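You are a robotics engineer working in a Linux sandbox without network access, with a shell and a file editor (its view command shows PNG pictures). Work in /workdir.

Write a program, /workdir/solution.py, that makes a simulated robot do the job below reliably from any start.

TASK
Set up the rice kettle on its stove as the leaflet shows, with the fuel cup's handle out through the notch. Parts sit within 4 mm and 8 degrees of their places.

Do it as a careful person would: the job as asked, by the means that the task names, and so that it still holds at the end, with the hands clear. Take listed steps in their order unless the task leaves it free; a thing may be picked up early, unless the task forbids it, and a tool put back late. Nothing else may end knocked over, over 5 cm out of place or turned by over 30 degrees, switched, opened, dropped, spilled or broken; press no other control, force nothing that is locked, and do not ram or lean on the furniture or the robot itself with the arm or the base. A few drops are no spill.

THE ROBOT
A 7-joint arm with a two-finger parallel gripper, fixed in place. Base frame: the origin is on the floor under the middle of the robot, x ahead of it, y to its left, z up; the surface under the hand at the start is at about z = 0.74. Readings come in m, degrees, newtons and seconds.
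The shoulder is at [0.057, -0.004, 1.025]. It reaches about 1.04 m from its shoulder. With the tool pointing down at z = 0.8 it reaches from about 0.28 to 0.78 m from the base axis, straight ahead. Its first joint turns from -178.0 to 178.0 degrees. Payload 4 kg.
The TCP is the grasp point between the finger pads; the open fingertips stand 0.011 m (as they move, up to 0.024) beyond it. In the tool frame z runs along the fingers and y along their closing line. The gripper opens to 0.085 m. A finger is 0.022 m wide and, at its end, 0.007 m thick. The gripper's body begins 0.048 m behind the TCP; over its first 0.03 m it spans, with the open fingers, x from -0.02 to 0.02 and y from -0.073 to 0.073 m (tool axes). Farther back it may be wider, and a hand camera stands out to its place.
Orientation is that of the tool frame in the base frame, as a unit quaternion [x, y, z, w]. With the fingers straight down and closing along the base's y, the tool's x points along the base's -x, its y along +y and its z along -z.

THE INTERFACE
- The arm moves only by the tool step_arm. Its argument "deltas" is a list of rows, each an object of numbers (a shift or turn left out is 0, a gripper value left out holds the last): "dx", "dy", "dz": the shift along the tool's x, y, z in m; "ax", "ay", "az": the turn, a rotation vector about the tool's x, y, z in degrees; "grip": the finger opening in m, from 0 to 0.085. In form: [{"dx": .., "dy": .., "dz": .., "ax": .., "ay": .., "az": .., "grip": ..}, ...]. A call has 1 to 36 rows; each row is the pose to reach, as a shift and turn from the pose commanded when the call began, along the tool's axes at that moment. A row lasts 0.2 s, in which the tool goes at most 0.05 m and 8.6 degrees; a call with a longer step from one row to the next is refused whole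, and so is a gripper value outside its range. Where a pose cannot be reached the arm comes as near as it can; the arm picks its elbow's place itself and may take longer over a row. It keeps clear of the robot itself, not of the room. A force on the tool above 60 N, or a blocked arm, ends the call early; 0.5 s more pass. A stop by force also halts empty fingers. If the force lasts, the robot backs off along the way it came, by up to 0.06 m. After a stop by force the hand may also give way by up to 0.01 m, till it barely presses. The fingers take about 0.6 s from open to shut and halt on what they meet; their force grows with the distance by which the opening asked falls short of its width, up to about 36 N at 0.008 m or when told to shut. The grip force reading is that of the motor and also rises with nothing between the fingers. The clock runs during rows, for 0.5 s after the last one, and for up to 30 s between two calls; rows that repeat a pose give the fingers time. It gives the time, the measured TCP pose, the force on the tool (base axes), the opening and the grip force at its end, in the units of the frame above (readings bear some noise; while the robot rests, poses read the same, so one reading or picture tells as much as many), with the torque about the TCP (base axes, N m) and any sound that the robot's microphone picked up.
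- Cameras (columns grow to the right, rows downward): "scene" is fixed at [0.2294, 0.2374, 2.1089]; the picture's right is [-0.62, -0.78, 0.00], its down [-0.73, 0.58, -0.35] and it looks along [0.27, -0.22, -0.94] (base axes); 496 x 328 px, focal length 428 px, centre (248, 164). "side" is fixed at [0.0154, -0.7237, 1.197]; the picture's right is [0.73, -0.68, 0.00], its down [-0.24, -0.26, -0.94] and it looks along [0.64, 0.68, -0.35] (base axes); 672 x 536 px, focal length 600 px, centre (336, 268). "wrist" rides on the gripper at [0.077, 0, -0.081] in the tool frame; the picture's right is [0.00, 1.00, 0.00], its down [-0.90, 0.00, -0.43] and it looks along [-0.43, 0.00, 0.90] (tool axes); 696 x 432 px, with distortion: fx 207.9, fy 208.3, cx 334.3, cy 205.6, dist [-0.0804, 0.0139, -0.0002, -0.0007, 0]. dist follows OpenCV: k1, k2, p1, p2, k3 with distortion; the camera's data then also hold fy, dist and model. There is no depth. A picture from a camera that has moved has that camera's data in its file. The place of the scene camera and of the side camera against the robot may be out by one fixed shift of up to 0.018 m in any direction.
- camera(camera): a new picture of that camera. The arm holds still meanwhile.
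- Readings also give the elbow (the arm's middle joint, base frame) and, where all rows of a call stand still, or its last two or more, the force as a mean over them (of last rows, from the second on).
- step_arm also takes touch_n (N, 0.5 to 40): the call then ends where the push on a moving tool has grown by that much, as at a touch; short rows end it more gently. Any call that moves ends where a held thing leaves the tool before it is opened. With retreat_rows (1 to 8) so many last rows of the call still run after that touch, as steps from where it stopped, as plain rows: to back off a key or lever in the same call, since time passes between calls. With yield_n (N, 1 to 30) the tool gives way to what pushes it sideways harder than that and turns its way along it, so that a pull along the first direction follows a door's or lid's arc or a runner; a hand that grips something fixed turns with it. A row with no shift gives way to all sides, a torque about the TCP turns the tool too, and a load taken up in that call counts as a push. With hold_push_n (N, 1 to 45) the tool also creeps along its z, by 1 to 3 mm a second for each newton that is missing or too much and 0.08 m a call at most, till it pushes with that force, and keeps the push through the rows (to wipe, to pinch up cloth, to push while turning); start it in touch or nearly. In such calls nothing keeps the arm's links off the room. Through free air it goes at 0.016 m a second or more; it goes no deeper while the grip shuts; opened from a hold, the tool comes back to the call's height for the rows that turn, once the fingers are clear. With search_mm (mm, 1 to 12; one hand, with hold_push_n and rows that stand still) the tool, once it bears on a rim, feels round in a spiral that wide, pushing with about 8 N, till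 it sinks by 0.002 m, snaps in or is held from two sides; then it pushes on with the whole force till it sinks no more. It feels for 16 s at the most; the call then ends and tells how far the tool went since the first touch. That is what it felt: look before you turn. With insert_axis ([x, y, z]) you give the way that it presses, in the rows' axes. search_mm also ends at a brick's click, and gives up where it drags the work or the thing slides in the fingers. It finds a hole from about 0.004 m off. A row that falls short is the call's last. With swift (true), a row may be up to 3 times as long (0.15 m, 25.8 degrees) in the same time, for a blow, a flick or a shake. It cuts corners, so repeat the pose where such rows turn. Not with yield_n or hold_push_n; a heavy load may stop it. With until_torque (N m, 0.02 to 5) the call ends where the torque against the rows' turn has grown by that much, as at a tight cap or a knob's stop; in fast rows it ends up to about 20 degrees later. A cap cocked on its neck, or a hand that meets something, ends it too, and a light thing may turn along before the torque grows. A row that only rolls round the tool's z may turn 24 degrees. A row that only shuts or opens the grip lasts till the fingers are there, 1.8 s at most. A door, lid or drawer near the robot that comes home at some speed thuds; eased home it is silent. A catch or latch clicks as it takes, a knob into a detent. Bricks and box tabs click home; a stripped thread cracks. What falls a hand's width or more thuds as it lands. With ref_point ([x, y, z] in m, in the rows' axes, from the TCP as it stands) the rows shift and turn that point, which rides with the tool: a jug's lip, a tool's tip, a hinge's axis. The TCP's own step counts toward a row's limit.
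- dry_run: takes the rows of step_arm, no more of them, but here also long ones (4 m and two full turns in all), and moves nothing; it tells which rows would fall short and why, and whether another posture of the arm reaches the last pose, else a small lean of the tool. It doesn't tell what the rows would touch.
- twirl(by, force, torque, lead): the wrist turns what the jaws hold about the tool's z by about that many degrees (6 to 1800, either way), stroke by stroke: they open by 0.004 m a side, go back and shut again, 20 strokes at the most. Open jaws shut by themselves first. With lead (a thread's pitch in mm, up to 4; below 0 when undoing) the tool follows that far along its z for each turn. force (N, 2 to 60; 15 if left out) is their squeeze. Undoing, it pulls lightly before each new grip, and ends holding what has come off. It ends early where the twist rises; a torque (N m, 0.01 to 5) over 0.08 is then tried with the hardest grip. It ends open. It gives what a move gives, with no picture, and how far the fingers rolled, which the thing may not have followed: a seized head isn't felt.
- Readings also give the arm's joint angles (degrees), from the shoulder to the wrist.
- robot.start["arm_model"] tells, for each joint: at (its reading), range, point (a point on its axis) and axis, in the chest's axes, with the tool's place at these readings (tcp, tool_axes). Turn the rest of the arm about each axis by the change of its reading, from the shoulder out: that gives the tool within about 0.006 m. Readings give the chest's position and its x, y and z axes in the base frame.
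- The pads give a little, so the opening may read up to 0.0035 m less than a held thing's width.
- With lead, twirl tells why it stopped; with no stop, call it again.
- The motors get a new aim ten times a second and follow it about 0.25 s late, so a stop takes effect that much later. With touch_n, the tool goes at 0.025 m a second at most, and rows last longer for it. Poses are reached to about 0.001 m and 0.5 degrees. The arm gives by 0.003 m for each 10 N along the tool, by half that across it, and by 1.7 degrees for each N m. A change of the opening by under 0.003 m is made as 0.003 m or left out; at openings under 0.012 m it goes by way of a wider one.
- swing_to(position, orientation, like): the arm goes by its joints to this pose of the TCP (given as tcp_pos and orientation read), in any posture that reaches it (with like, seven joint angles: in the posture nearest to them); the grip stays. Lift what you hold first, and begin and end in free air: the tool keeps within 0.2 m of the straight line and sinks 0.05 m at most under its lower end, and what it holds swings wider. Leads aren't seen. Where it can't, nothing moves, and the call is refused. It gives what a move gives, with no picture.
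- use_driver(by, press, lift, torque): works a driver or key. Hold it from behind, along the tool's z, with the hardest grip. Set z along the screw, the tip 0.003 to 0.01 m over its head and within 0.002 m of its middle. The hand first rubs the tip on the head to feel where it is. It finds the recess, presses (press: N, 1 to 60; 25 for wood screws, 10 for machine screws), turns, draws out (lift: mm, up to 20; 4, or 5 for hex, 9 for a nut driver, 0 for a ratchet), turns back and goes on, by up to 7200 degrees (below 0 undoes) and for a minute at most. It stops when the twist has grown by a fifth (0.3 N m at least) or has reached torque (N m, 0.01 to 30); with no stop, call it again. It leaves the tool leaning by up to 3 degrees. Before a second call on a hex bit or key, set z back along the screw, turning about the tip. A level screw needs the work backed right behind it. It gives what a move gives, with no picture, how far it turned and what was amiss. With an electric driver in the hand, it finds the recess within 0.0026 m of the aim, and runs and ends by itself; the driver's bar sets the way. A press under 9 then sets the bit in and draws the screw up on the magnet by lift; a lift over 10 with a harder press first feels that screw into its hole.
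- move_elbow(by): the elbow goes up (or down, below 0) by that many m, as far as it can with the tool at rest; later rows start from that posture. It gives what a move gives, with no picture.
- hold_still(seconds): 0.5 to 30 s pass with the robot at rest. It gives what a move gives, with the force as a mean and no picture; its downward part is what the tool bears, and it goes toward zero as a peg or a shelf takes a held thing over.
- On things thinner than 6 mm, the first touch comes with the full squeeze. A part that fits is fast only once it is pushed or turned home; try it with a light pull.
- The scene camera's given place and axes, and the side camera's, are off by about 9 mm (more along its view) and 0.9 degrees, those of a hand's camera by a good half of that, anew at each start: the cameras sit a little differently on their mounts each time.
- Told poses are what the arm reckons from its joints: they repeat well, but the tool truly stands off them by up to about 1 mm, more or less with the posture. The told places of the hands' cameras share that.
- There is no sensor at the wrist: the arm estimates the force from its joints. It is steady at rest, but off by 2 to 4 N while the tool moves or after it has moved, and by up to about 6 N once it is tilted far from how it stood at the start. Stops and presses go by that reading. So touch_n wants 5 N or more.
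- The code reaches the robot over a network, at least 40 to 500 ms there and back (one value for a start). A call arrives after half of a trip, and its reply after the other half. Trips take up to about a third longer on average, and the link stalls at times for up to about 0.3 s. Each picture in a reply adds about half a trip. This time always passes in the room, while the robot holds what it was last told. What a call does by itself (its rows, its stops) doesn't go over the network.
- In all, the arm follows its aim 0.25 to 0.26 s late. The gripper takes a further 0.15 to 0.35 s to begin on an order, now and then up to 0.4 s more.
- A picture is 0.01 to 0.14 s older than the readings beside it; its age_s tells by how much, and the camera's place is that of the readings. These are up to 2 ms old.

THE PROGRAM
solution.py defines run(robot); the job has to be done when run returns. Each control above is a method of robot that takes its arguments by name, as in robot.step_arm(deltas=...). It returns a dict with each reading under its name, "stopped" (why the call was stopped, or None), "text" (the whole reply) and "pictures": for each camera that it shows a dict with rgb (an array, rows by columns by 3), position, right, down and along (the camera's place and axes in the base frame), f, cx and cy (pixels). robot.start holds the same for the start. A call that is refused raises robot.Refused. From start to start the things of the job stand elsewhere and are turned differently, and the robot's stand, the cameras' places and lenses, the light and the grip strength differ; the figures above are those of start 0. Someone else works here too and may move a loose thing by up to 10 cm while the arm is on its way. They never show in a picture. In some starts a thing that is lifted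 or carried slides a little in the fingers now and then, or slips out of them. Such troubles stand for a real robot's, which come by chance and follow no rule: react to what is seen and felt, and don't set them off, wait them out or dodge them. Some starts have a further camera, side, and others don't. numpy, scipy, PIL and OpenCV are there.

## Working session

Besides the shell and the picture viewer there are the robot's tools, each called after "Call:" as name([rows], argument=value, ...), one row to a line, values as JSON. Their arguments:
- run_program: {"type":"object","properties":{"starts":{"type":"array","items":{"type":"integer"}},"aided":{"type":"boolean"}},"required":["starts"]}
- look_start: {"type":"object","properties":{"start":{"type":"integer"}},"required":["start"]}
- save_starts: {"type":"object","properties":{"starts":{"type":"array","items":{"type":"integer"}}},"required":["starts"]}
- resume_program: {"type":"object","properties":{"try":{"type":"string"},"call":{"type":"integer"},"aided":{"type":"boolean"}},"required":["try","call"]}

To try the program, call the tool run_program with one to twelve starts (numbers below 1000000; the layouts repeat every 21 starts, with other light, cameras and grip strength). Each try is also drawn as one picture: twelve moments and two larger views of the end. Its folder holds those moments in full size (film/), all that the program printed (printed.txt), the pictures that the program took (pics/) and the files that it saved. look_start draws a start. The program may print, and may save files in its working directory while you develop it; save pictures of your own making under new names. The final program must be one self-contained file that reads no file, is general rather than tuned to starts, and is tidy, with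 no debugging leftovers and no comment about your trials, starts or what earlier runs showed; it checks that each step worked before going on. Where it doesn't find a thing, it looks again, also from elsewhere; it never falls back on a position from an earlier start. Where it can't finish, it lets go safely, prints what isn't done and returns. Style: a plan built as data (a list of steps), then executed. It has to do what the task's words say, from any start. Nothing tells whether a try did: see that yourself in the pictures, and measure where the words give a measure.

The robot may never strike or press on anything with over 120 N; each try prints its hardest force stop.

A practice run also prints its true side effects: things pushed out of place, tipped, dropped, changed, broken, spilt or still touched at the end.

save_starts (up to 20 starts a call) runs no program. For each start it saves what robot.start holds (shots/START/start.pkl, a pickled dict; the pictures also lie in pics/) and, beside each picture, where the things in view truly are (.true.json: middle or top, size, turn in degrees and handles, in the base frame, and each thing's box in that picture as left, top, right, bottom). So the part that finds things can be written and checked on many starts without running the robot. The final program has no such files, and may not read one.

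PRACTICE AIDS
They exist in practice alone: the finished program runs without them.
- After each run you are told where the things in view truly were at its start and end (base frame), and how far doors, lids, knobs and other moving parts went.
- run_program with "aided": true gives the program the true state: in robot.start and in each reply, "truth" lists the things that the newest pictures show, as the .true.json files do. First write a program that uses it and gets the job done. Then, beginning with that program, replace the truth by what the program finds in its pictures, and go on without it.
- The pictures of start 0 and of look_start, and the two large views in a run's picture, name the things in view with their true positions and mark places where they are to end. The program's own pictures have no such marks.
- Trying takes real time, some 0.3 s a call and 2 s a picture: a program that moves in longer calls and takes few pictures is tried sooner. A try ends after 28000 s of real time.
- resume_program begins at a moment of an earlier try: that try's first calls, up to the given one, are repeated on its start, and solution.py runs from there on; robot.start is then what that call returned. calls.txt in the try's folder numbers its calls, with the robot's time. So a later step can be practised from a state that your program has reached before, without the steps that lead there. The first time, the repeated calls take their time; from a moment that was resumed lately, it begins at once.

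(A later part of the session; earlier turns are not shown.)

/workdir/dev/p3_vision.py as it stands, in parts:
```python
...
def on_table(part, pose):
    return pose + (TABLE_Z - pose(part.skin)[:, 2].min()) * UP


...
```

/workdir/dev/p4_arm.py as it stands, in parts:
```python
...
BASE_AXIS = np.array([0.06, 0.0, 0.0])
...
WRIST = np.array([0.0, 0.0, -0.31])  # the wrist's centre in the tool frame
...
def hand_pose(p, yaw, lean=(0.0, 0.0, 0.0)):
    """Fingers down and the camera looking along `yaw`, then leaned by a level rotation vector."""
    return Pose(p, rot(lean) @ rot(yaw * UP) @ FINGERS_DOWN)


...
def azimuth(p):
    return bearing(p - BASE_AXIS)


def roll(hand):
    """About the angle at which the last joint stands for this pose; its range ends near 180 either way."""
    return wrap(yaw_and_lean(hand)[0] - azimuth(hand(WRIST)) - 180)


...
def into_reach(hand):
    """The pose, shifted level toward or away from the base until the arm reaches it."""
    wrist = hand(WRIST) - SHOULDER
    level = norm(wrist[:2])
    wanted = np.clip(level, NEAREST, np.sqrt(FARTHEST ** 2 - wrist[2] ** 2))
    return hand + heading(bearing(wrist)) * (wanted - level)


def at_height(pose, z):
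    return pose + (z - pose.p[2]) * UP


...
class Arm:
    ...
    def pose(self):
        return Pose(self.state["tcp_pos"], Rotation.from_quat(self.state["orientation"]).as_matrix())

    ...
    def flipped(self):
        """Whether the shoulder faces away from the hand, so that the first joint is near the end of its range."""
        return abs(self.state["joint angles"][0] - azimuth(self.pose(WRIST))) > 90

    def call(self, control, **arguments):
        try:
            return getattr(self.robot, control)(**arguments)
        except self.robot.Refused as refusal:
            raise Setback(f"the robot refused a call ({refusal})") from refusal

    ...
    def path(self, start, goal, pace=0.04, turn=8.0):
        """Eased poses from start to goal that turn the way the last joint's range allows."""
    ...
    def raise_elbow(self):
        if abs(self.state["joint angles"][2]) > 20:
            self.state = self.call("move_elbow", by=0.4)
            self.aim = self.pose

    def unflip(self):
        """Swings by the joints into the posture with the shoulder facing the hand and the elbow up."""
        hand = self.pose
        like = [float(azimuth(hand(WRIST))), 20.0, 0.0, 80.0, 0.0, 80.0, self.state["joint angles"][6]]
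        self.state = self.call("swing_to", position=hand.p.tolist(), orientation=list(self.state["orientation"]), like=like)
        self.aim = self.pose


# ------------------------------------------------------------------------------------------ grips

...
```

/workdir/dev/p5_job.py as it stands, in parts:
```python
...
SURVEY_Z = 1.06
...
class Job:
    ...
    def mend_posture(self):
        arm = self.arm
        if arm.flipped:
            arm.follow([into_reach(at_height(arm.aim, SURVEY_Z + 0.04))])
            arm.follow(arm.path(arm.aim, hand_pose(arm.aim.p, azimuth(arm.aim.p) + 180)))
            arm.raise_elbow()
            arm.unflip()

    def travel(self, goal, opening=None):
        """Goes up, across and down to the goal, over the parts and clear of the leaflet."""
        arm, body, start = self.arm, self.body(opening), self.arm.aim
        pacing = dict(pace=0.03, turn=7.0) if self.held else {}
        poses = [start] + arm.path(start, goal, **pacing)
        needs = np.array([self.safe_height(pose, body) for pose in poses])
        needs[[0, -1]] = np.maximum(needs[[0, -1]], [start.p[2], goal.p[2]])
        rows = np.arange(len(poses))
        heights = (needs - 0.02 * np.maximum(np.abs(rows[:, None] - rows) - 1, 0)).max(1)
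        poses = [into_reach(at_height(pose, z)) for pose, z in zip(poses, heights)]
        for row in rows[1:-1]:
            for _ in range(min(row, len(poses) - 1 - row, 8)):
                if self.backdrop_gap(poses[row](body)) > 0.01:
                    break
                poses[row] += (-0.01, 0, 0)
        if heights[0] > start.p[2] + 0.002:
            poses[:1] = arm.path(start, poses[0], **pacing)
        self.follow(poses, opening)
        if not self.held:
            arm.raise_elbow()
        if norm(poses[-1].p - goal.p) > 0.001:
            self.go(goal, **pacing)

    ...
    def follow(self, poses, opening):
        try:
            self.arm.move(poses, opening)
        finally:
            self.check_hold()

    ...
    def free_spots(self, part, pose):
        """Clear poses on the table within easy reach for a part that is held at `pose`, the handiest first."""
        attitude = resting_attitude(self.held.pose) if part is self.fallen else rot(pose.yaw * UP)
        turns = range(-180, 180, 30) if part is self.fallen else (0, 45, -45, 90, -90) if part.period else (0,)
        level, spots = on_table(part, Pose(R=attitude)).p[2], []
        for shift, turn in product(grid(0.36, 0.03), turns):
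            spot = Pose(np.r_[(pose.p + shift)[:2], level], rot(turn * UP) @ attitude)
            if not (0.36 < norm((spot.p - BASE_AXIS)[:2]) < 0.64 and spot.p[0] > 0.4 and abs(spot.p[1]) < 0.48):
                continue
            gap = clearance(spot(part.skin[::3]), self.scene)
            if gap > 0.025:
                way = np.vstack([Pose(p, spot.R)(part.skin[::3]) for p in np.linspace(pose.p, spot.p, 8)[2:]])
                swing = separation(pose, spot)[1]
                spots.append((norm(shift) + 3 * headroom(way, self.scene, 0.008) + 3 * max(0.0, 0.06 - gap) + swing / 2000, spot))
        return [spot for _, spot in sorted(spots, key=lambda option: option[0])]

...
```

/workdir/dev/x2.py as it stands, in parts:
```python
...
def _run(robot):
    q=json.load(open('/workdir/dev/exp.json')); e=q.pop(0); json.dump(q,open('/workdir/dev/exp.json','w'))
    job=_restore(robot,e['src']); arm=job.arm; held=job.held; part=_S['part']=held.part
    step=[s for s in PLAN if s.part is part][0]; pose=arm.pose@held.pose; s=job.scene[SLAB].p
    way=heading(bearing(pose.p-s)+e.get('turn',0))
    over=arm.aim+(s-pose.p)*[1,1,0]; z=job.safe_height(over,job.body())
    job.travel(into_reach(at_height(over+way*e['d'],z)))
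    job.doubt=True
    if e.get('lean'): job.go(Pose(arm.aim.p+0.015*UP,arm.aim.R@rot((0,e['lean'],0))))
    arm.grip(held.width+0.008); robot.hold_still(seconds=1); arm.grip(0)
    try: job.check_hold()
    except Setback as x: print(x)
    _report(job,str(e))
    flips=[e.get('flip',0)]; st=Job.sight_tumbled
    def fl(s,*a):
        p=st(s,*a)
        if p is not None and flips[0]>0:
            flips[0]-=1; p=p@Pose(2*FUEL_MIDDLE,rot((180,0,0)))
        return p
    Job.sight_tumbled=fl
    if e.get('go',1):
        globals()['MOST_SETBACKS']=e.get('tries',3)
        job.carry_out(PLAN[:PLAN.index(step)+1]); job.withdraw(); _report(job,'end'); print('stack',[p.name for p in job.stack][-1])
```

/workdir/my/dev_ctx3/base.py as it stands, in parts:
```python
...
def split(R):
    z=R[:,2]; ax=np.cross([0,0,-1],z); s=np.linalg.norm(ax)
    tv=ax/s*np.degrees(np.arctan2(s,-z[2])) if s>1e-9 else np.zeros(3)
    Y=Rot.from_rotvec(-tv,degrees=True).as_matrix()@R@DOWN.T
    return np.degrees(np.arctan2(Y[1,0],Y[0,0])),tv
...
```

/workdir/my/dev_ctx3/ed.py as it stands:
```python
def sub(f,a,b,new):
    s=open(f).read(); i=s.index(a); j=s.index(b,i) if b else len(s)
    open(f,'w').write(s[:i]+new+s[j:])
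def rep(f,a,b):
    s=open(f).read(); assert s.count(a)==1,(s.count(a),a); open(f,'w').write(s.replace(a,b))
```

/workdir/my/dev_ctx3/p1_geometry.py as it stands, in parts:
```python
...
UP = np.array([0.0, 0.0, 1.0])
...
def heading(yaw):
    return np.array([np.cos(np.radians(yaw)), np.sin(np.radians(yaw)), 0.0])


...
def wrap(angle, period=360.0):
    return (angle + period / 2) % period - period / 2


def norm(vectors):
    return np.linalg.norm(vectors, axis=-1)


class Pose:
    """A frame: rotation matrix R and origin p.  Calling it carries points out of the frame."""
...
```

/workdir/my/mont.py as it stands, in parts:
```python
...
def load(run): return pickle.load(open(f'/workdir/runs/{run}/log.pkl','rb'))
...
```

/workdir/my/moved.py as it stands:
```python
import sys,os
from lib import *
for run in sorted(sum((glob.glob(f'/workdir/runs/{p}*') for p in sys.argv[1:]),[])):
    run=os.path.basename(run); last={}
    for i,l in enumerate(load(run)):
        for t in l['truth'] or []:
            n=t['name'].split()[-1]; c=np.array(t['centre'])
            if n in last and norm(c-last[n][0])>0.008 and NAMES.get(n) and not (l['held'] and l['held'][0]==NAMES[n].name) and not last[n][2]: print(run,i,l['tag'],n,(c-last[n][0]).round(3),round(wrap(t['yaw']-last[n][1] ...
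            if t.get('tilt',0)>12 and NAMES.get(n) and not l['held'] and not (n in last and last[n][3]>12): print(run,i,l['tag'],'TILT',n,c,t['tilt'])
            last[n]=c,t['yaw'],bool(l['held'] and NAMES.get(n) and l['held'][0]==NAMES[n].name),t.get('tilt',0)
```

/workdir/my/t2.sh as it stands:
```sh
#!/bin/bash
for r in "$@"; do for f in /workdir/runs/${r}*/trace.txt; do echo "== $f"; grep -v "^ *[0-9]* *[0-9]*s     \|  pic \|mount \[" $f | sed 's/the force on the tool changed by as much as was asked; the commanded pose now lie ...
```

Call:
resume_program(try="015_start22", call=87, aided=true)

```text
start 22: the program ran to its end; ended at 333 s after 64 calls; force stops 0; side effects: none; picture: runs/029_start22/film.png
truly, at the start (base frame, m): round stove slab middle [0.577, 0.066, 0.749], turned 3.0 degrees; clay stove middle [0.491, 0.268, 0.78], turned -72.0 degrees; iron fuel cup middle [0.518, 0.436, 0.753], turned 39.0 degrees; blue fuel block middle [0.431, -0.203, 0.755], turned 128.0 degrees; iron stove ring middle [0.734, 0.243, 0.749], turned -96.0 degrees; flanged rice kettle middle [0.545, -0.128, 0.776], turned -17.0 degrees; steamer insert middle [0.714, -0.358, 0.755], turned 58.0 degrees; wooden kettle lid middle [0.749, -0.099, 0.761], turned 176.0 degrees
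truly, at the end (base frame, m): round stove slab middle [0.577, 0.066, 0.749], turned 3.0 degrees; clay stove middle [0.577, 0.066, 0.792], turned -91.0 degrees; iron fuel cup middle [0.543, 0.067, 0.773], turned -91.0 degrees; blue fuel block middle [0.579, 0.066, 0.783], turned -133.0 degrees; iron stove ring middle [0.734, 0.243, 0.749], turned -96.0 degrees; flanged rice kettle middle [0.545, -0.128, 0.776], turned -17.0 degrees; steamer insert middle [0.714, -0.358, 0.755], turned 58.0 degrees; wooden kettle lid middle [0.749, -0.099, 0.761], turned 176.0 degrees
the fuel block slipped out of the fingers
{'src': '015_start22', 'd': 0.03, 'tries': 5} {'fuel block': 'r31 z56 t11'}
end {'fuel block': 'r1 z43 t0'}
stack fuel block
```

```bash
cd /workdir; my/t2.sh 027 028 029 | grep -v "refresh\|held\|stack True"
```

```text
== /workdir/runs/027_start22/trace.txt
  7   200s {'src': '015_start22', 'd': 0.16, 'lean': 50, 'tries': 5} {'fuel block': 'r96 z18 t90'}
 14   212s trace fuel block [0.5441 -0.0265 0.7578 y0.1 t90.0] mid [ 0.5319 -0.0177  0.7578] [([0.532, -0.018, 0.758], 90)] q0.48 s0.54
 23   240s pick fuel block J [13, 43, 17, 94, -5, 50, -122] lean 10
 36   270s trace fuel block [0.4524 -0.0561 0.7574 y-0.4 t90.0] mid [ 0.445  -0.0431  0.7574] [([0.445, -0.043, 0.758], 90)] q0.49 s0.65
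 45   297s pick fuel block J [20, 41, -8, 132, 86, 45, 10] lean 40
 60   332s trace fuel block [0.4227 -0.0567 0.7400 y0.0 t0.0] mid [ 0.4227 -0.0567  0.755 ] [([0.423, -0.057, 0.755], 0)] q0.71 s0.61
 66   347s sits fuel cup True [0.7 0.4 0. ] tilt 0.0 turn 0.7 q0.64 s0.65  err [ 1.1  0.1 -0.2] 0.4
 69   354s locate fuel block [0.4226 -0.0565 0.7400 y0.0 t0.0] err [-0.4  0.5  0. ] q0.87 s0.46
 78   370s pick fuel block J [19, 34, 40, 121, 144, -38, -150] lean 0
 86   386s   # stopped in row 9: touch [0.5802, 0.0665, 0.8138] 0.0359 [0.6, -1.1, -1.5]
 86   386s seated fuel block [0.6 0.7 0.1] [0.6, -1.1, -1.5]
 95   401s sits fuel block True [ 1.   0.3 -0. ] tilt 0.0 turn 0.0 q0.85 s0.49  err [ 0.2 -0.5 -0.2]
 98   406s end {'fuel block': 'r1 z43 t0'}
 98   406s cpu 29
== /workdir/runs/028_start22/trace.txt
  6   196s {'src': '015_start22', 'd': 0.16, 'lean': 0, 'tries': 5} {'fuel block': 'r145 z15 t180'}
 18   220s trace fuel block [0.4496 0.0006 0.7700 y-31.0 t180.0] mid [4.496e-01 6.000e-04 7.550e-01] [([0.449, 0.001, 0.755], 180)] q0.63 s0.61
 26   245s pick fuel block J [-22, 45, 9, 108, -47, 61, -24] lean 40
 29   258s   # stopped in row 15: touch [0.4197, -0.0178, 0.7704] 0.0353 [5.3, -0.7, 0.4]
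 40   278s trace fuel block [0.4199 -0.0299 0.7574 y0.5 t90.0] mid [ 0.42   -0.0449  0.7574] [([0.42, -0.044, 0.758], 90)] q0.55 s0.64
 49   302s pick fuel block J [-22, 47, 19, 108, -48, 67, -14] lean 40
 52   314s   # stopped in row 15: touch [0.4197, -0.0163, 0.7669] 0.0353 [5.3, -2.0, 0.1]
 64   336s trace fuel block [0.4194 -0.0298 0.7400 y0.0 t0.0] mid [ 0.4194 -0.0298  0.755 ] [([0.419, -0.03, 0.755], 0)] q0.71 s0.60
 68   347s sits fuel cup True [0.7 0.3 0. ] tilt 0.0 turn 0.7 q0.57 s0.64  err [ 0.7 -0.  -0.2] 0.1
 70   352s locate fuel block [0.4193 -0.0296 0.7400 y0.0 t0.0] err [ 0.3  0.4 -0. ] q0.86 s0.46
 78   370s SETBACK pick the fingers did not close on the fuel block
 82   378s locate fuel block [0.4651 0.0207 0.7400 y-0.0 t0.0] err [ 0.1 -0.3 -0. ] q0.85 s0.44
 90   392s pick fuel block J [-3, 33, -8, 113, 8, 35, 34] lean 0
 98   408s seated fuel block [ 0.1 -0.1 -0.1] [-1.4, -2.4, 3.2]
105   420s sits fuel block True [0.2 0.4 0. ] tilt 0.0 turn 0.0 q0.84 s0.51  err [ 0.3 -0.4 -0.2]
108   425s end {'fuel block': 'r1 z43 t0'}
108   425s cpu 34
== /workdir/runs/029_start22/trace.txt
  6   197s {'src': '015_start22', 'd': 0.03, 'tries': 5} {'fuel block': 'r31 z56 t11'}
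 12   206s trace fuel block [0.5642 0.0415 0.7808 y0.1 t10.6] mid [0.5627 0.0392 0.7955] [([0.563, 0.039, 0.796], 11)] q0.36 s0.11
 20   240s pick fuel block J [15, 40, 16, 91, -13, 51, -114] lean 1
 32   268s trace fuel block [0.4149 -0.1088 0.7400 y0.0 t0.0] mid [ 0.4149 -0.1088  0.755 ] [([0.415, -0.109, 0.755], 0)] q0.71 s0.60
 36   280s sits fuel cup True [0.7 0.3 0. ] tilt 0.0 turn 0.7 q0.57 s0.64  err [ 0.9 -0.  -0.2] 0.1
 38   286s locate fuel block [0.4149 -0.1089 0.7400 y0.0 t0.0] err [-0.1  0.1 -0. ] q0.86 s0.43
 46   299s pick fuel block J [-21, 30, -5, 119, 5, 31, -3] lean 0
 54   315s seated fuel block [ 0.3 -0.2 -0.1] [0.1, -1.3, 2.9]
 61   326s sits fuel block True [ 0.8 -0.   0. ] tilt 0.0 turn 0.0 q0.81 s0.53  err [-0.2  0.2 -0.2]
 64   331s end {'fuel block': 'r1 z43 t0'}
 64   331s cpu 29
```

```bash
cd /workdir/my; cat calls.py | head -20; python3 calls.py 028_start22 70 80; grep -n "refresh True fuel block" ../runs/028_start22/trace.txt | tail -3 | cut -c1-150; python3 moved.py 015 | grep -A3 start22 | head
```

```text
import pickle,sys
C=pickle.load(open(f'/workdir/runs/{sys.argv[1]}/calls.pkl','rb'))
for c in C:
    if int(sys.argv[2])<=c[0]<=int(sys.argv[3]): r=c[3]; print(c[0],c[1],c[2],r['time'],r['tcp_pos'],r['orientation'],r['width'],'F',r['wrist_force'],'T',r['ft_torque'],[round(a) for a in r['joint angles']],(r['stopped'] or '')[:18])
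71 step_arm {} 358.4 [0.4189, -0.0292, 0.8606] [-0.498, 0.867, -0.001, -0.002] 0.058 F [0.5, -0.7, 0.0] T [0.11, 0.08, 0.03] [27, 26, 43, 119, -26, 44, -88] 
72 move_elbow {'by': 0.4} 360.0 [0.4192, -0.0294, 0.8605] [-0.498, 0.867, -0.001, -0.002] 0.058 F [1.2, -1.4, 0.8] T [0.23, 0.01, -0.03] [20, 25, 33, 119, -20, 42, -95] 
73 step_arm {} 361.8 [0.4193, -0.0291, 0.8555] [-0.501, 0.866, -0.001, -0.002] 0.058 F [0.0, -1.4, -0.1] T [0.22, -0.03, 0.06] [20, 25, 33, 119, -20, 41, -94] 
75 step_arm {} 364.4 [0.4199, -0.0297, 0.8044] [-0.502, 0.865, -0.001, -0.002] 0.058 F [0.6, -1.7, -0.2] T [0.28, 0.15, 0.11] [15, 32, 28, 122, -27, 32, -88] 
76 step_arm {'touch_n': 8.0} 366.3 [0.4188, -0.03, 0.7852] [-0.499, 0.866, 0.002, 0.003] 0.058 F [0.4, -1.3, 0.0] T [0.12, 0.05, 0.1] [13, 34, 24, 123, -30, 28, -85] 
77 step_arm {} 368.0 [0.4191, -0.03, 0.7855] [-0.499, 0.866, 0.002, 0.004] 0.0 F [0.3, -1.3, 0.0] T [0.11, 0.06, 0.09] [13, 34, 25, 123, -30, 28, -85] 
78 step_arm {} 369.7 [0.4191, -0.03, 0.7855] [-0.499, 0.866, 0.002, 0.004] 0.0575 F [0.3, -1.2, 0.1] T [0.09, 0.05, 0.1] [13, 34, 25, 123, -30, 28, -85] 
79 step_arm {} 375.0 [0.3592, -0.0251, 0.8606] [0.999, -0.042, 0.001, -0.002] 0.0853 F [1.4, -1.1, -0.7] T [0.19, 0.18, 0.07] [-2, 16, 4, 129, -2, 35, 3] 
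22: 44   292s refresh True fuel block [0.4196 -0.0299 0.7574 y0.6 t90.0] err [-0.4 14.1 21.4] q0.63 s0.69
38: 74   362s refresh True fuel block [0.4194 -0.0298 0.7400 y0.0 t0.0] err [ 0.4  0.2 -0. ] q0.72 s0.69
44: 85   384s refresh True fuel block [0.4654 0.0208 0.7400 y-0.0 t0.0] err [ 0.4 -0.2 -0. ] q0.67 s0.67
```

```bash
cd /workdir/dev; python3 - <<'E'
from ed import *
A='p4_arm.py'; J='p5_job.py'; V='p3_vision.py'
sub(A,'''        """Whether the shoulder faces away''','''    def call''','''        """Whether the shoulder or the wrist is turned about, so that a joint is near the end of its range."""
        joints = self.state["joint angles"]
        return abs(joints[0] - azimuth(self.pose(WRIST))) > 90 or abs(wrap(joints[6] - roll(self.pose))) > 100

''')
sub(A,'''    def unflip''','''# ------------------------------------------------------------------------------------------ grips''','''    def swing(self, hand):
        """Goes by the joints to the pose, in the posture with the elbow up and the shoulder and wrist straight."""
        self.state = self.call("swing_to", position=hand.p.tolist(), orientation=Rotation.from_matrix(hand.R).as_quat().tolist(),
                               like=[float(azimuth(hand(WRIST))), 20.0, 0.0, 80.0, 0.0, 80.0, float(roll(hand))])
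        self.aim = self.pose


''')
sub(J,'''            arm.follow([into_reach(at_height(arm.aim, SURVEY_Z + 0.04))])''','''    def travel''','''            out = azimuth(arm.aim.p)
            hand = hand_pose(BASE_AXIS + 0.42 * heading(out) + (SURVEY_Z + 0.04) * UP, out + 180)
            arm.follow([into_reach(at_height(arm.aim, hand.p[2]))])
            arm.follow(arm.path(arm.aim, hand))
            arm.raise_elbow()
            arm.swing(hand)

''')
rep(J,'''        level, spots = on_table(part, Pose(R=attitude)).p[2], []
''','''        nearest = 0.45 if part is self.fallen else 0.36
        level, spots = on_table(part, Pose(R=attitude)).p[2], []
''')
rep(J,"if not (0.36 < norm(","if not (nearest < norm(")
import json
S='015_start22'
json.dump([dict(src=S,d=0.03,tries=3),dict(src=S,d=0.125,tries=3),dict(src=S,d=0.03,tries=3),dict(src=S,d=0.02,tries=3),dict(src=S,d=0.03,tries=3),dict(src=S,d=0.06,tries=3)],open('exp.json','w'))
E
./build.sh x2.py; cd ../my; python3 - <<'E'
from lib import *
import glob
# how far the roll estimate is from joint 7 in earlier runs
for f in sorted(glob.glob('/workdir/runs/015*/calls.pkl')):
    C=pickle.load(open(f,'rb')); d=[]
    for n,name,kw,r in C:
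        h=Pose(r['tcp_pos'],Rotation.from_quat(r['orientation']).as_matrix()); d.append((round(abs(wrap(r['joint angles'][6]-roll(h)))),n))
    print(f.split('/')[-2],max(d),end='; ')
E
```

```text
1656 ../solution.py
015_start21 (27, 62); 015_start22 (22, 15); 015_start23 (26, 19); 015_start24 (17, 16); 015_start26 (31, 87); 015_start27 (19, 134); 015_start28 (27, 35); 015_start29 (21, 207); 015_start30 (30, 25); 015_start31 (34, 16); 015_start32 (28, 22); 015_start33 (26, 13); 
```

Call:
resume_program(try="015_start22", call=113, aided=true)

```text
start 22: the program ran to its end; ended at 378 s after 73 calls; force stops 0; side effects: none; picture: runs/030_start22/film.png
truly, at the start (base frame, m): round stove slab middle [0.577, 0.066, 0.749], turned 3.0 degrees; clay stove middle [0.491, 0.268, 0.78], turned -72.0 degrees; iron fuel cup middle [0.518, 0.436, 0.753], turned 39.0 degrees; blue fuel block middle [0.431, -0.203, 0.755], turned 128.0 degrees; iron stove ring middle [0.734, 0.243, 0.749], turned -96.0 degrees; flanged rice kettle middle [0.545, -0.128, 0.776], turned -17.0 degrees; steamer insert middle [0.714, -0.358, 0.755], turned 58.0 degrees; wooden kettle lid middle [0.749, -0.099, 0.761], turned 176.0 degrees
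truly, at the end (base frame, m): round stove slab middle [0.578, 0.066, 0.749], turned 3.0 degrees; clay stove middle [0.577, 0.066, 0.792], turned -92.0 degrees; iron fuel cup middle [0.544, 0.068, 0.773], turned -93.0 degrees; blue fuel block middle [0.58, 0.066, 0.783], turned 155.0 degrees; iron stove ring middle [0.577, 0.065, 0.833], turned -127.0 degrees; flanged rice kettle middle [0.545, -0.128, 0.776], turned -17.0 degrees; steamer insert middle [0.714, -0.358, 0.755], turned 58.0 degrees; wooden kettle lid middle [0.749, -0.099, 0.761], turned 176.0 degrees
the ring slipped out of the fingers
{'src': '015_start22', 'd': 0.03, 'tries': 3} {'ring': 'r29 z101 t0'}
Setback: the fingers met something on the way to the ring.
end {'ring': 'r3 z93 t0'}
stack ring
```

Call:
resume_program(try="015_start22", call=113, aided=true)

```text
start 22: the program ran to its end; ended at 344 s after 57 calls; force stops 0; side effects: none; picture: runs/031_start22/film.png
truly, at the start (base frame, m): round stove slab middle [0.577, 0.066, 0.749], turned 3.0 degrees; clay stove middle [0.491, 0.268, 0.78], turned -72.0 degrees; iron fuel cup middle [0.518, 0.436, 0.753], turned 39.0 degrees; blue fuel block middle [0.431, -0.203, 0.755], turned 128.0 degrees; iron stove ring middle [0.734, 0.243, 0.749], turned -96.0 degrees; flanged rice kettle middle [0.545, -0.128, 0.776], turned -17.0 degrees; steamer insert middle [0.714, -0.358, 0.755], turned 58.0 degrees; wooden kettle lid middle [0.749, -0.099, 0.761], turned 176.0 degrees
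truly, at the end (base frame, m): round stove slab middle [0.577, 0.066, 0.749], turned 3.0 degrees; clay stove middle [0.577, 0.066, 0.792], turned -92.0 degrees; iron fuel cup middle [0.542, 0.067, 0.773], turned -91.0 degrees; blue fuel block middle [0.579, 0.066, 0.783], turned 158.0 degrees; iron stove ring middle [0.577, 0.065, 0.833], turned -105.0 degrees; flanged rice kettle middle [0.545, -0.128, 0.776], turned -17.0 degrees; steamer insert middle [0.714, -0.358, 0.755], turned 58.0 degrees; wooden kettle lid middle [0.749, -0.099, 0.761], turned 176.0 degrees
the ring slipped out of the fingers
{'src': '015_start22', 'd': 0.125, 'tries': 3} {'ring': 'r145 z9 t0'}
Setback: the fingers met something on the way to the ring.
end {'ring': 'r2 z93 t0'}
stack ring
```

Call:
resume_program(try="015_start22", call=137, aided=true)

```text
start 22: the program ran to its end; ended at 604 s after 154 calls; force stops 0; side effects: none; picture: runs/032_start22/film.png
truly, at the start (base frame, m): round stove slab middle [0.577, 0.066, 0.749], turned 3.0 degrees; clay stove middle [0.491, 0.268, 0.78], turned -72.0 degrees; iron fuel cup middle [0.518, 0.436, 0.753], turned 39.0 degrees; blue fuel block middle [0.431, -0.203, 0.755], turned 128.0 degrees; iron stove ring middle [0.734, 0.243, 0.749], turned -96.0 degrees; flanged rice kettle middle [0.545, -0.128, 0.776], turned -17.0 degrees; steamer insert middle [0.714, -0.358, 0.755], turned 58.0 degrees; wooden kettle lid middle [0.749, -0.099, 0.761], turned 176.0 degrees
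truly, at the end (base frame, m): round stove slab middle [0.577, 0.066, 0.749], turned 3.0 degrees; clay stove middle [0.577, 0.066, 0.792], turned -91.0 degrees; iron fuel cup middle [0.542, 0.067, 0.773], turned -91.0 degrees; blue fuel block middle [0.579, 0.066, 0.783], turned 158.0 degrees; iron stove ring middle [0.576, 0.065, 0.833], turned -112.0 degrees; flanged rice kettle middle [0.45, -0.143, 0.776], turned -72.0 degrees; steamer insert middle [0.714, -0.358, 0.755], turned 58.0 degrees; wooden kettle lid middle [0.749, -0.099, 0.761], turned 176.0 degrees
{'src': '015_start22', 'd': 0.03, 'tries': 3} {'kettle': 'r30 z138 t5'}
Setback: the kettle slipped out of the fingers.
Setback: the fallen kettle could not be measured.
Setback: the fallen kettle could not be measured.
end {'kettle': 'r245 z36 t180'}
stack ring
```

Call:
resume_program(try="015_start22", call=177, aided=true)

```text
start 22: the program ran to its end; ended at 451 s after 41 calls; force stops 0; side effects: none; picture: runs/033_start22/film.png
truly, at the start (base frame, m): round stove slab middle [0.577, 0.066, 0.749], turned 3.0 degrees; clay stove middle [0.491, 0.268, 0.78], turned -72.0 degrees; iron fuel cup middle [0.518, 0.436, 0.753], turned 39.0 degrees; blue fuel block middle [0.431, -0.203, 0.755], turned 128.0 degrees; iron stove ring middle [0.734, 0.243, 0.749], turned -96.0 degrees; flanged rice kettle middle [0.545, -0.128, 0.776], turned -17.0 degrees; steamer insert middle [0.714, -0.358, 0.755], turned 58.0 degrees; wooden kettle lid middle [0.749, -0.099, 0.761], turned 176.0 degrees
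truly, at the end (base frame, m): round stove slab middle [0.577, 0.066, 0.749], turned 3.0 degrees; clay stove middle [0.577, 0.066, 0.792], turned -91.0 degrees; iron fuel cup middle [0.542, 0.067, 0.773], turned -91.0 degrees; iron stove ring middle [0.577, 0.066, 0.833], turned -112.0 degrees; flanged rice kettle middle [0.579, 0.067, 0.848], turned 12.0 degrees; steamer insert middle [0.576, 0.08, 0.845], turned -45.0 degrees; wooden kettle lid middle [0.749, -0.099, 0.761], turned 176.0 degrees
the steamer slipped out of the fingers
{'src': '015_start22', 'd': 0.02, 'tries': 3} {'steamer': 'r14 z105 t142'}
Setback: the steamer was not found.
n recover
    self.trace(part)
    ~~~~~~~~~~^^^^^^
  File "solution.py", line 1570, in w
    r=fn(self,*a,**k)
  File "solution.py", line 1088, in trace
    before, others = self.scene[part].p, without(self.scene, part)
                     ~~~~~~~~~~^^^^^^
KeyError: Part(name='steamer', solids=[Tube(bore=0, radius=0.041, foot=0, top=0.003), Tube(bore=0, radius=0.003, foot=0.003, top=0.016), Tube(bore=0, radius=0.008, foot=0.016, top=0.03)], rims=[(0.0411, 0.003), (0.0077, 0.029)], edges=[], faces=[('polished', 0.016, 0.038, 0.003), ('wood', 0, 0.005, 0.027)], period=0.0, gap=0.0, blanks=())
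```

Call:
resume_program(try="015_start22", call=60, aided=true)

```text
start 22: the program ran to its end; ended at 234 s after 42 calls; force stops 0; side effects: none; picture: runs/034_start22/film.png
truly, at the start (base frame, m): round stove slab middle [0.577, 0.066, 0.749], turned 3.0 degrees; clay stove middle [0.491, 0.268, 0.78], turned -72.0 degrees; iron fuel cup middle [0.518, 0.436, 0.753], turned 39.0 degrees; blue fuel block middle [0.431, -0.203, 0.755], turned 128.0 degrees; iron stove ring middle [0.734, 0.243, 0.749], turned -96.0 degrees; flanged rice kettle middle [0.545, -0.128, 0.776], turned -17.0 degrees; steamer insert middle [0.714, -0.358, 0.755], turned 58.0 degrees; wooden kettle lid middle [0.749, -0.099, 0.761], turned 176.0 degrees
truly, at the end (base frame, m): round stove slab middle [0.577, 0.066, 0.749], turned 3.0 degrees; clay stove middle [0.577, 0.066, 0.792], turned -91.0 degrees; iron fuel cup middle [0.562, 0.077, 0.807], turned -125.0 degrees; blue fuel block middle [0.431, -0.203, 0.755], turned 128.0 degrees; iron stove ring middle [0.734, 0.243, 0.749], turned -96.0 degrees; flanged rice kettle middle [0.545, -0.128, 0.776], turned -17.0 degrees; steamer insert middle [0.714, -0.358, 0.755], turned 58.0 degrees; wooden kettle lid middle [0.749, -0.099, 0.761], turned 176.0 degrees
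the fuel cup slipped out of the fingers
{'src': '015_start22', 'd': 0.03, 'tries': 3} {'fuel cup': 'r19 z67 t42'}
Setback: the fuel cup was not found.
    0.00000000e+00,  1.00000000e+00,  0.00000000e+00],
       [ 9.40000000e-02,  4.44444444e-04,  2.52000000e-02,
         0.00000000e+00,  1.00000000e+00,  0.00000000e+00],
       [ 9.40000000e-02,  1.33333333e-03,  2.52000000e-02,
         0.00000000e+00,  1.00000000e+00,  0.00000000e+00],
       [ 9.40000000e-02,  2.22222222e-03,  2.52000000e-02,
         0.00000000e+00,  1.00000000e+00,  0.00000000e+00],
       [ 9.40000000e-02,  3.11111111e-03,  2.52000000e-02,
         0.00000000e+00,  1.00000000e+00,  0.00000000e+00]])], faces=[('iron', 0, 0.021, 0.023)], period=360, gap=15, blanks=())
```

Call:
resume_program(try="015_start22", call=33, aided=true)

```text
start 22: the program ran to its end; ended at 167 s after 44 calls; force stops 0; side effects: none; picture: runs/035_start22/film.png
truly, at the start (base frame, m): round stove slab middle [0.577, 0.066, 0.749], turned 3.0 degrees; clay stove middle [0.491, 0.268, 0.78], turned -72.0 degrees; iron fuel cup middle [0.518, 0.436, 0.753], turned 39.0 degrees; blue fuel block middle [0.431, -0.203, 0.755], turned 128.0 degrees; iron stove ring middle [0.734, 0.243, 0.749], turned -96.0 degrees; flanged rice kettle middle [0.545, -0.128, 0.776], turned -17.0 degrees; steamer insert middle [0.714, -0.358, 0.755], turned 58.0 degrees; wooden kettle lid middle [0.749, -0.099, 0.761], turned 176.0 degrees
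truly, at the end (base frame, m): round stove slab middle [0.577, 0.066, 0.749], turned 3.0 degrees; clay stove middle [0.578, 0.066, 0.792], turned -91.0 degrees; iron fuel cup middle [0.518, 0.436, 0.753], turned 39.0 degrees; blue fuel block middle [0.431, -0.203, 0.755], turned 128.0 degrees; iron stove ring middle [0.734, 0.243, 0.749], turned -96.0 degrees; flanged rice kettle middle [0.545, -0.128, 0.776], turned -17.0 degrees; steamer insert middle [0.714, -0.358, 0.755], turned 58.0 degrees; wooden kettle lid middle [0.749, -0.099, 0.761], turned 176.0 degrees
{'src': '015_start22', 'd': 0.06, 'tries': 3} {'stove': 'r61 z59 t0'}
end {'stove': 'r1 z52 t0'}
stack stove
```

```bash
cd /workdir; my/t2.sh 030 031 032 033 034 035 | grep -v "refresh\|held\|stack True\|cpu"
```

```text
== /workdir/runs/030_start22/trace.txt
  6   245s {'src': '015_start22', 'd': 0.03, 'tries': 3} {'ring': 'r29 z101 t0'}
 12   256s trace ring [0.5957 0.0891 0.8321 y1.6 t0.2] mid [0.5957 0.0891 0.8411] [([0.596, 0.089, 0.841], 0)] q0.40 s0.73
 16   267s sits fuel block True [ 0.6 -0.   0. ] tilt 0.0 turn 0.0 q0.85 s0.32  err [-0.5  0.3 -0.3]
 16   267s sits ring False [19.  23.2  8.3] tilt 0.5 turn -0.0 q0.74 s0.70  err [-0.5  0.2 -0. ]
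 23   283s pick ring J [17, 35, 18, 90, -12, 57, -39] lean 0
 26   293s   # stopped in row 16: touch [0.5582, 0.2304, 0.769] 0.0176 [1.2, -2.2, -1.1]
 33   305s sits fuel block True [ 0.6 -0.   0. ] tilt 0.0 turn 0.0 q0.83 s0.53  err [-0.2  0.2 -0.3]
 36   312s locate ring [0.5941 0.2684 0.7400 y1.3 t0.0] err [0.1 0.4 0. ] q0.77 s0.71
 41   322s   # stopped in row 5: touch [0.5664, 0.313, 0.7806] 0.0389 [0.6, -0.3, 1.0]
 41   322s SETBACK pick the fingers met something on the way to the ring
 47   332s locate ring [0.6396 0.3204 0.7400 y0.0 t0.0] err [0.6 0.4 0. ] q0.77 s0.71
 55   346s pick ring J [31, 60, -6, 54, 5, 66, 9] lean 0
 63   361s seated ring [ 0.8 -0.2  1.4] [1.4, -1.5, 4.1]
 70   372s sits ring True [-1.5 -0.3  0. ] tilt 0.0 turn -0.0 q0.79 s0.73  err [ 0.   0.3 -0.2]
 73   377s end {'ring': 'r3 z93 t0'}
== /workdir/runs/031_start22/trace.txt
  6   244s {'src': '015_start22', 'd': 0.125, 'tries': 3} {'ring': 'r145 z9 t0'}
 13   257s trace ring [0.6658 0.1820 0.7400 y3.1 t0.0] mid [0.6658 0.182  0.749 ] [([0.666, 0.182, 0.749], 0)] q0.27 s0.42
 17   269s sits fuel block True [ 0.6 -0.   0. ] tilt 0.0 turn 0.0 q0.86 s0.52  err [-0.3  0.3 -0.3]
 20   275s locate ring [0.6659 0.1824 0.7400 y2.5 t0.0] err [-0.1  0.4  0. ] q0.75 s0.71
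 25   286s   # stopped in row 6: touch [0.664, 0.2346, 0.7808] 0.0389 [0.0, -0.4, 1.4]
 25   286s SETBACK pick the fingers met something on the way to the ring
 31   295s locate ring [0.7110 0.2341 0.7400 y4.4 t0.0] err [ 0.   0.1 -0. ] q0.78 s0.71
 39   310s pick ring J [20, 61, -7, 52, 7, 67, 37] lean 0
 47   325s seated ring [ 0.6 -0.3  1.1] [0.9, -1.5, 3.5]
 54   337s sits ring True [ 0.5 -0.4  0. ] tilt 0.0 turn -0.0 q0.78 s0.73  err [ 0.3  0.4 -0.3]
 57   342s end {'ring': 'r2 z93 t0'}
== /workdir/runs/032_start22/trace.txt
  6   292s {'src': '015_start22', 'd': 0.03, 'tries': 3} {'kettle': 'r30 z138 t5'}
  7   295s SETBACK set_down the kettle slipped out of the fingers
 83   458s SETBACK trace the fallen kettle could not be measured
151   598s SETBACK trace the fallen kettle could not be measured
154   602s end {'kettle': 'r245 z36 t180'}
== /workdir/runs/033_start22/trace.txt
  6   372s {'src': '015_start22', 'd': 0.02, 'tries': 3} {'steamer': 'r14 z105 t142'}
 41   450s SETBACK search the steamer was not found
 41   450s Traceback (most recent call last):
  File "solution.py", line 1613, in run
    try: _run(_Rec(robot))
         ~~~~^^^^^^^^^^^^^
  File "solution.py", line 1656, in _run
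    job.carry_out(PLAN[:PLAN.index(step)+1]); job.withdraw(); _report(job,'end'); print('stack',[p.name for p in job.stack][-1])
    ~~~~~~~~~~~~~^^^^^^^^^^^^^^^^^^^^^^^^^^^
  File "solution.py", line 1490, in carry_out
    self.recover(self.fallen)
    ~~~~~~~~~~~~^^^^^^^^^^^^^
  File "solution.py", line 1570, in w
    r=fn(self,*a,**k)
  File "solution.py", line 1447, in recover
    self.trace(part)
    ~~~~~~~~~~^^^^^^
  File "solution.py", line 1570, in w
    r=fn(self,*a,**k)
  File "solution.py", line 1088, in trace
    before, others = self.scene[part].p, without(self.scene, part)
                     ~~~~~~~~~~^^^^^^
KeyError: Part(name='steamer', solids=[Tube(bore=0, radius=0.041, foot=0, top=0.003), Tube(bore=0, radius=0.003, foot=0.003, top=0.016), Tube(bore=0, radius=0.008, foot=0

== /workdir/runs/034_start22/trace.txt
  6   145s {'src': '015_start22', 'd': 0.03, 'tries': 3} {'fuel cup': 'r19 z67 t42'}
 42   233s SETBACK search the fuel cup was not found
 42   233s Traceback (most recent call last):
  File "solution.py", line 1613, in run
    try: _run(_Rec(robot))
         ~~~~^^^^^^^^^^^^^
  File "solution.py", line 1656, in _run
    job.carry_out(PLAN[:PLAN.index(step)+1]); job.withdraw(); _report(job,'end'); print('stack',[p.name for p in job.stack][-1])
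    ~~~~~~~~~~~~~^^^^^^^^^^^^^^^^^^^^^^^^^^^
  File "solution.py", line 1490, in carry_out
    self.recover(self.fallen)
    ~~~~~~~~~~~~^^^^^^^^^^^^^
  File "solution.py", line 1570, in w
    r=fn(self,*a,**k)
  File "solution.py", line 1447, in recover
    self.trace(part)
    ~~~~~~~~~~^^^^^^
  File "solution.py", line 1570, in w
    r=fn(self,*a,**k)
  File "solution.py", line 1088, in trace
    before, others = self.scene[part].p, without(self.scene, part)
                     ~~~~~~~~~~^^^^^^
KeyError: Part(name='fuel cup', solids=[Tube(bore=0, radius=0.024, foot=0, top=0.008), Tube(bore=0.0205, radius=0.024, foot=0.008, top=0.023), <<run_path>.Box object at 0
         6.40702200e-02, -9.97945393e-01, -0.00000000e+00],
       [-2.32629520e-02, -4.53045950e-03,  2.00000000e-03,
         1.91158629e-01, -9.81559157e-01, -0.00000000e+00],
       [-2.24926212e-02, -7.46806477e-03,  2.00000000e-03,
         3.15108218e-01, -9.49055747e-01, -0.00000000e+00],
       [-2.13529622e-02, -1.02830446e-02,  2.00000000e-03,
         4.33883739e-01, -9.00968868e-01, -0.00000000e+00],
       [-1.98626881e-02, -1.29291772e-02,  2.00000000e-03,
         5.45534901e-01, -8.38088105e-01, -0.00000000e+00],
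       [-1.80462692e-02, -1.53630130e-02,  2.00000000e-03,
         6.48228395e-01, -7.61445958e-01, -0.00000000e+00],
       [-1.59335311e-02, -1.75445885e-02,  2.00000000e-03,
         7.40277997e-01, -6.72300890e-01, -0.00000000e+00],
       [-1.35591648e-02, -1.94380824e-02,  2.00000000e-03,
         8.20172255e-01, -5.72116660e-01, -0.00000000e+00],
       [-1.09621575e-02, -2.10124036e-02,  2.00000000e-03,
         8.86599306e-01, -4.62538290e-01, -0.00000000e+00],
       [-8.18515179e-03, -2.22417016e-02,  2.00000000e-03,
         9.38468422e-01, -3.45365054e-01, -0.00000000e+00],
       [-5.27374613e-03, -2.31057915e-02,  2.00000000e-03,
         9.74927912e-01, -2.22520934e-01, -0.00000000e+00],
       [-2.27574571e-03, -2.35904850e-02,  2.00000000e-03,
         9.95379113e-01, -9.60230259e-02, -0.00000000e+00],
       [ 7.59622388e-04, -2.36878233e-02,  2.00000000e-03,
         9.99486216e-01,  3.20515776e-02,  0.00000000e+00],
       [ 3.78251751e-03, -2.33962083e-02,  2.00000000e-03,
         9.87181783e-01,  1.59599895e-01,  0.00000000e+00],
       [ 6.74330380e-03, -2.27204281e-02,  2.00000000e-03,
         9.58667853e-01,  2.84527587e-01,  0.00000000e+00],
       [ 9.59336523e-03, -2.16715792e-02,  2.00000000e-03,
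         9.14412623e-01,  4.04783343e-01,  0.00000000e+00],
       [ 1.22859039e-02, -2.02668835e-02,  2.00000000e-03,
         8.55142763e-01,  5.18392568e-01,  0.00000000e+00],
       [ 1.47767083e-02, -1.85294061e-02,  2.00000000e-03,
         7.81831482e-01,  6.23489802e-01,  0.00000000e+00],
       [ 1.70248796e-02, -1.64876764e-02,  2.00000000e-03,
         6.95682551e-01,  7.18349350e-01,  0.00000000e+00],
       [ 1.89935028e-02, -1.41752196e-02,  2.00000000e-03,
         5.98110530e-01,  8.01413622e-01,  0.00000000e+00],
       [ 2.06502533e-02, -1.16300060e-02,  2.00000000e-03,
         4.90717552e-01,  8.71318704e-01,  0.00000000e+00],
       [ 2.19679271e-02, -8.89382802e-03,  2.00000000e-03,
         3.75267005e-01,  9.26916757e-01,  0.00000000e+00],
       [ 2.19679271e-02,  8.89382802e-03,  2.00000000e-03,
        -3.75267005e-01,  9.26916757e-01,  0.00000000e+00],
       [ 2.06502533e-02,  1.16300060e-02,  2.00000000e-03,
        -4.90717552e-01,  8.71318704e-01,  0.00000000e+00],
       [ 1.89935028e-02,  1.41752196e-02,  2.00000000e-03,
        -5.98110530e-01,  8.01413622e-01,  0.00000000e+00],
       [ 1.70248796e-02,  1.64876764e-02,  2.00000000e-03,
        -6.95682551e-01,  7.18349350e-01,  0.00000000e+00],
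       [ 1.47767083e-02,  1.85294061e-02,  2.00000000e-03,
        -7.81831482e-01,  6.23489802e-01,  0.00000000e+00],
       [ 1.22859039e-02,  2.02668835e-02,  2.00000000e-03,
        -8.55142763e-01,  5.18392568e-01,  0.00000000e+00],
       [ 9.59336523e-03,  2.16715792e-02,  2.00000000e-03,
        -9.14412623e-01,  4.04783343e-01,  0.00000000e+00],
       [ 6.74330380e-03,  2.27204281e-02,  2.00000000e-03,
        -9.58667853e-01,  2.84527587e-01,  0.00000000e+00],
       [ 3.78251751e-03,  2.33962083e-02,  2.00000000e-03,
        -9.87181783e-01,  1.59599895e-01,  0.00000000e+00],
       [ 7.59622388e-04,  2.36878233e-02,  2.00000000e-03,
        -9.99486216e-01,  3.20515776e-02,  0.00000000e+00],
       [-2.27574571e-03,  2.35904850e-02,  2.00000000e-03,
        -9.95379113e-01, -9.60230259e-02, -0.00000000e+00],
       [-5.27374613e-03,  2.31057915e-02,  2.00000000e-03,
        -9.74927912e-01, -2.22520934e-01, -0.00000000e+00],
       [-8.18515179e-03,  2.22417016e-02,  2.00000000e-03,
        -9.38468422e-01, -3.45365054e-01, -0.00000000e+00],
       [-1.09621575e-02,  2.10124036e-02,  2.00000000e-03,
        -8.86599306e-01, -4.62538290e-01, -0.00000000e+00],
       [-1.35591648e-02,  1.94380824e-02,  2.00000000e-03,
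        -8.20172255e-01, -5.72116660e-01, -0.00000000e+00],
       [-1.59335311e-02,  1.75445885e-02,  2.00000000e-03,
        -7.40277997e-01, -6.72300890e-01, -0.00000000e+00],
       [-1.80462692e-02,  1.53630130e-02,  2.00000000e-03,
        -6.48228395e-01, -7.61445958e-01, -0.00000000e+00],
       [-1.98626881e-02,  1.29291772e-02,  2.00000000e-03,
        -5.45534901e-01, -8.38088105e-01, -0.00000000e+00],
       [-2.13529622e-02,  1.02830446e-02,  2.00000000e-03,
        -4.33883739e-01, -9.00968868e-01, -0.00000000e+00],
       [-2.24926212e-02,  7.46806477e-03,  2.00000000e-03,
        -3.15108218e-01, -9.49055747e-01, -0.00000000e+00],
       [-2.32629520e-02,  4.53045950e-03,  2.00000000e-03,
        -1.91158629e-01, -9.81559157e-01, -0.00000000e+00],
       [-2.36513058e-02,  1.51846421e-03,  2.00000000e-03,
        -6.40702200e-02, -9.97945393e-01, -0.00000000e+00]]), array([[ 0.02883333,  0.005     ,  0.019     ,  1.        ,  0.        ,
         0.        ],
       [ 0.03166667,  0.005     ,  0.019     ,  1.        ,  0.        ,
         0.        ],
       [ 0.0345    ,  0.005     ,  0.019     ,  1.        ,  0.        ,
         0.        ],
       [ 0.03733333,  0.005     ,  0.019     ,  1.        ,  0.        ,
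         0.        ],
       [ 0.04016667,  0.005     ,  0.019     ,  1.        ,  0.        ,
         0.        ],
       [ 0.043     ,  0.005     ,  0.019     ,  1.        ,  0.        ,
         0.        ],
       [ 0.04583333,  0.005     ,  0.019     ,  1.        ,  0.        ,
         0.        ],
       [ 0.04866667,  0.005     ,  0.019     ,  1.        ,  0.        ,
         0.        ],
       [ 0.0515    ,  0.005     ,  0.019     ,  1.        ,  0.        ,
         0.        ],
       [ 0.05433333,  0.005     ,  0.019     ,  1.        ,  0.        ,
         0.        ],
       [ 0.05716667,  0.005     ,  0.019     ,  1.        ,  0.        ,
         0.        ],
       [ 0.02883333, -0.005     ,  0.019     ,  1.        , -0.        ,
         0.        ],
       [ 0.03166667, -0.005     ,  0.019     ,  1.        , -0.        ,
         0.        ],
       [ 0.0345    , -0.005     ,  0.019     ,  1.        , -0.        ,
         0.        ],
       [ 0.03733333, -0.005     ,  0.019     ,  1.        , -0.        ,
         0.        ],
       [ 0.04016667, -0.005     ,  0.019     ,  1.        , -0.        ,
         0.        ],
       [ 0.043     , -0.005     ,  0.019     ,  1.        , -0.        ,
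         0.        ],
       [ 0.04583333, -0.005     ,  0.019     ,  1.        , -0.        ,
         0.        ],
       [ 0.04866667, -0.005     ,  0.019     ,  1.        , -0.        ,
         0.        ],
       [ 0.0515    , -0.005     ,  0.019     ,  1.        , -0.        ,
         0.        ],
       [ 0.05433333, -0.005     ,  0.019     ,  1.        , -0.        ,
         0.        ],
       [ 0.05716667, -0.005     ,  0.019     ,  1.        , -0.        ,
         0.        ]]), array([[ 0.061  ,  0.0042 ,  0.0252 ,  0.     , -1.     ,  0.     ],
       [ 0.061  ,  0.0014 ,  0.0252 ,  0.     , -1.     ,  0.     ],
       [ 0.061  , -0.0014 ,  0.0252 ,  0.     , -1.     ,  0.     ],
       [ 0.061  , -0.0042 ,  0.0252 ,  0.     , -1.     ,  0.     ],
       [ 0.06375, -0.007  ,  0.0252 ,  1.     ,  0.     ,  0.     ],
       [ 0.0665 , -0.007  ,  0.0252 ,  1.     ,  0.     ,  0.     ],
       [ 0.06925, -0.007  ,  0.0252 ,  1.     ,  0.     ,  0.     ],
       [ 0.072  , -0.007  ,  0.0252 ,  1.     ,  0.     ,  0.     ],
       [ 0.07475, -0.007  ,  0.0252 ,  1.     ,  0.     ,  0.     ],
       [ 0.0775 , -0.007  ,  0.0252 ,  1.     ,  0.     ,  0.     ],
       [ 0.08025, -0.007  ,  0.0252 ,  1.     ,  0.     ,  0.     ],
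       [ 0.083  , -0.007  ,  0.0252 ,  1.     ,  0.     ,  0.     ],
       [ 0.08575, -0.007  ,  0.0252 ,  1.     ,  0.     ,  0.     ],
       [ 0.0885 , -0.007  ,  0.0252 ,  1.     ,  0.     ,  0.     ],
       [ 0.09125, -0.007  ,  0.0252 ,  1.     ,  0.     ,  0.     ],
       [ 0.094  , -0.0042 ,  0.0252 ,  0.     ,  1.     ,  0.     ],
       [ 0.094  , -0.0014 ,  0.0252 ,  0.     ,  1.     ,  0.     ],
       [ 0.094  ,  0.0014 ,  0.0252 ,  0.     ,  1.     ,  0.     ],
       [ 0.094  ,  0.0042 ,  0.0252 ,  0.     ,  1.     ,  0.     ],
       [ 0.09125,  0.007  ,  0.0252 , -1.     ,  0.     ,  0.     ],
       [ 0.0885 ,  0.007  ,  0.0252 , -1.     ,  0.     ,  0.     ],
       [ 0.08575,  0.007  ,  0.0252 , -1.     ,  0.     ,  0.     ],
       [ 0.083  ,  0.007  ,  0.0252 , -1.     ,  0.     ,  0.     ],
       [ 0.08025,  0.007  ,  0.0252 , -1.     ,  0.     ,  0.     ],
       [ 0.0775 ,  0.007  ,  0.0252 , -1.     ,  0.     ,  0.     ],
       [ 0.07475,  0.007  ,  0.0252 , -1.     ,  0.     ,  0.     ],
       [ 0.072  ,  0.007  ,  0.0252 , -1.     ,  0.     ,  0.     ],
       [ 0.06925,  0.007  ,  0.0252 , -1.     ,  0.     ,  0.     ],
       [ 0.0665 ,  0.007  ,  0.0252 , -1.     ,  0.     ,  0.     ],
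       [ 0.06375,  0.007  ,  0.0252 , -1.     ,  0.     ,  0.     ]]), array([[ 9.40000000e-02, -3.11111111e-03,  2.52000000e-02,
         0.00000000e+00,  1.00000000e+00,  0.00000000e+00],
       [ 9.40000000e-02, -2.22222222e-03,  2.52000000e-02,
         0.00000000e+00,  1.00000000e+00,  0.00000000e+00],
       [ 9.40000000e-02, -1.33333333e-03,  2.52000000e-02,
         0.00000000e+00,  1.00000000e+00,  0.00000000e+00],
       [ 9.40000000e-02, -4.44444444e-04,  2.52000000e-02,
         0.00000000e+00,  1.00000000e+00,  0.00000000e+00],
       [ 9.40000000e-02,  4.44444444e-04,  2.52000000e-02,
         0.00000000e+00,  1.00000000e+00,  0.00000000e+00],
       [ 9.40000000e-02,  1.33333333e-03,  2.52000000e-02,
         0.00000000e+00,  1.00000000e+00,  0.00000000e+00],
       [ 9.40000000e-02,  2.22222222e-03,  2.52000000e-02,
         0.00000000e+00,  1.00000000e+00,  0.00000000e+00],
       [ 9.40000000e-02,  3.11111111e-03,  2.52000000e-02,
         0.00000000e+00,  1.00000000e+00,  0.00000000e+00]])], faces=[('iron', 0, 0.021, 0.023)], period=360, gap=15, blanks=())

== /workdir/runs/035_start22/trace.txt
  6    88s {'src': '015_start22', 'd': 0.06, 'tries': 3} {'stove': 'r61 z59 t0'}
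  8    95s   # stopped in row 4: touch [0.5456, 0.2254, 0.8392] 0.0084 [0.2, -1.6, -0.7]
 19   117s locate stove [0.4938 0.2415 0.7400 y179.8 t0.0] err [-0.2  0.5 -0. ] -1.2 q0.67 s0.63
 26   132s pick stove J [38, 44, 18, 82, -15, 56, -91] lean 1
 34   148s seated stove [ 0.2  0.  -0.1] [1.6, -0.1, 2.0]
 41   161s sits stove True [ 0.4 -0.5 -0. ] tilt 0.0 turn 2.0 q0.72 s0.68  err [ 0.2  0.2 -0.2] 0.5
 44   165s end {'stove': 'r1 z52 t0'}
```

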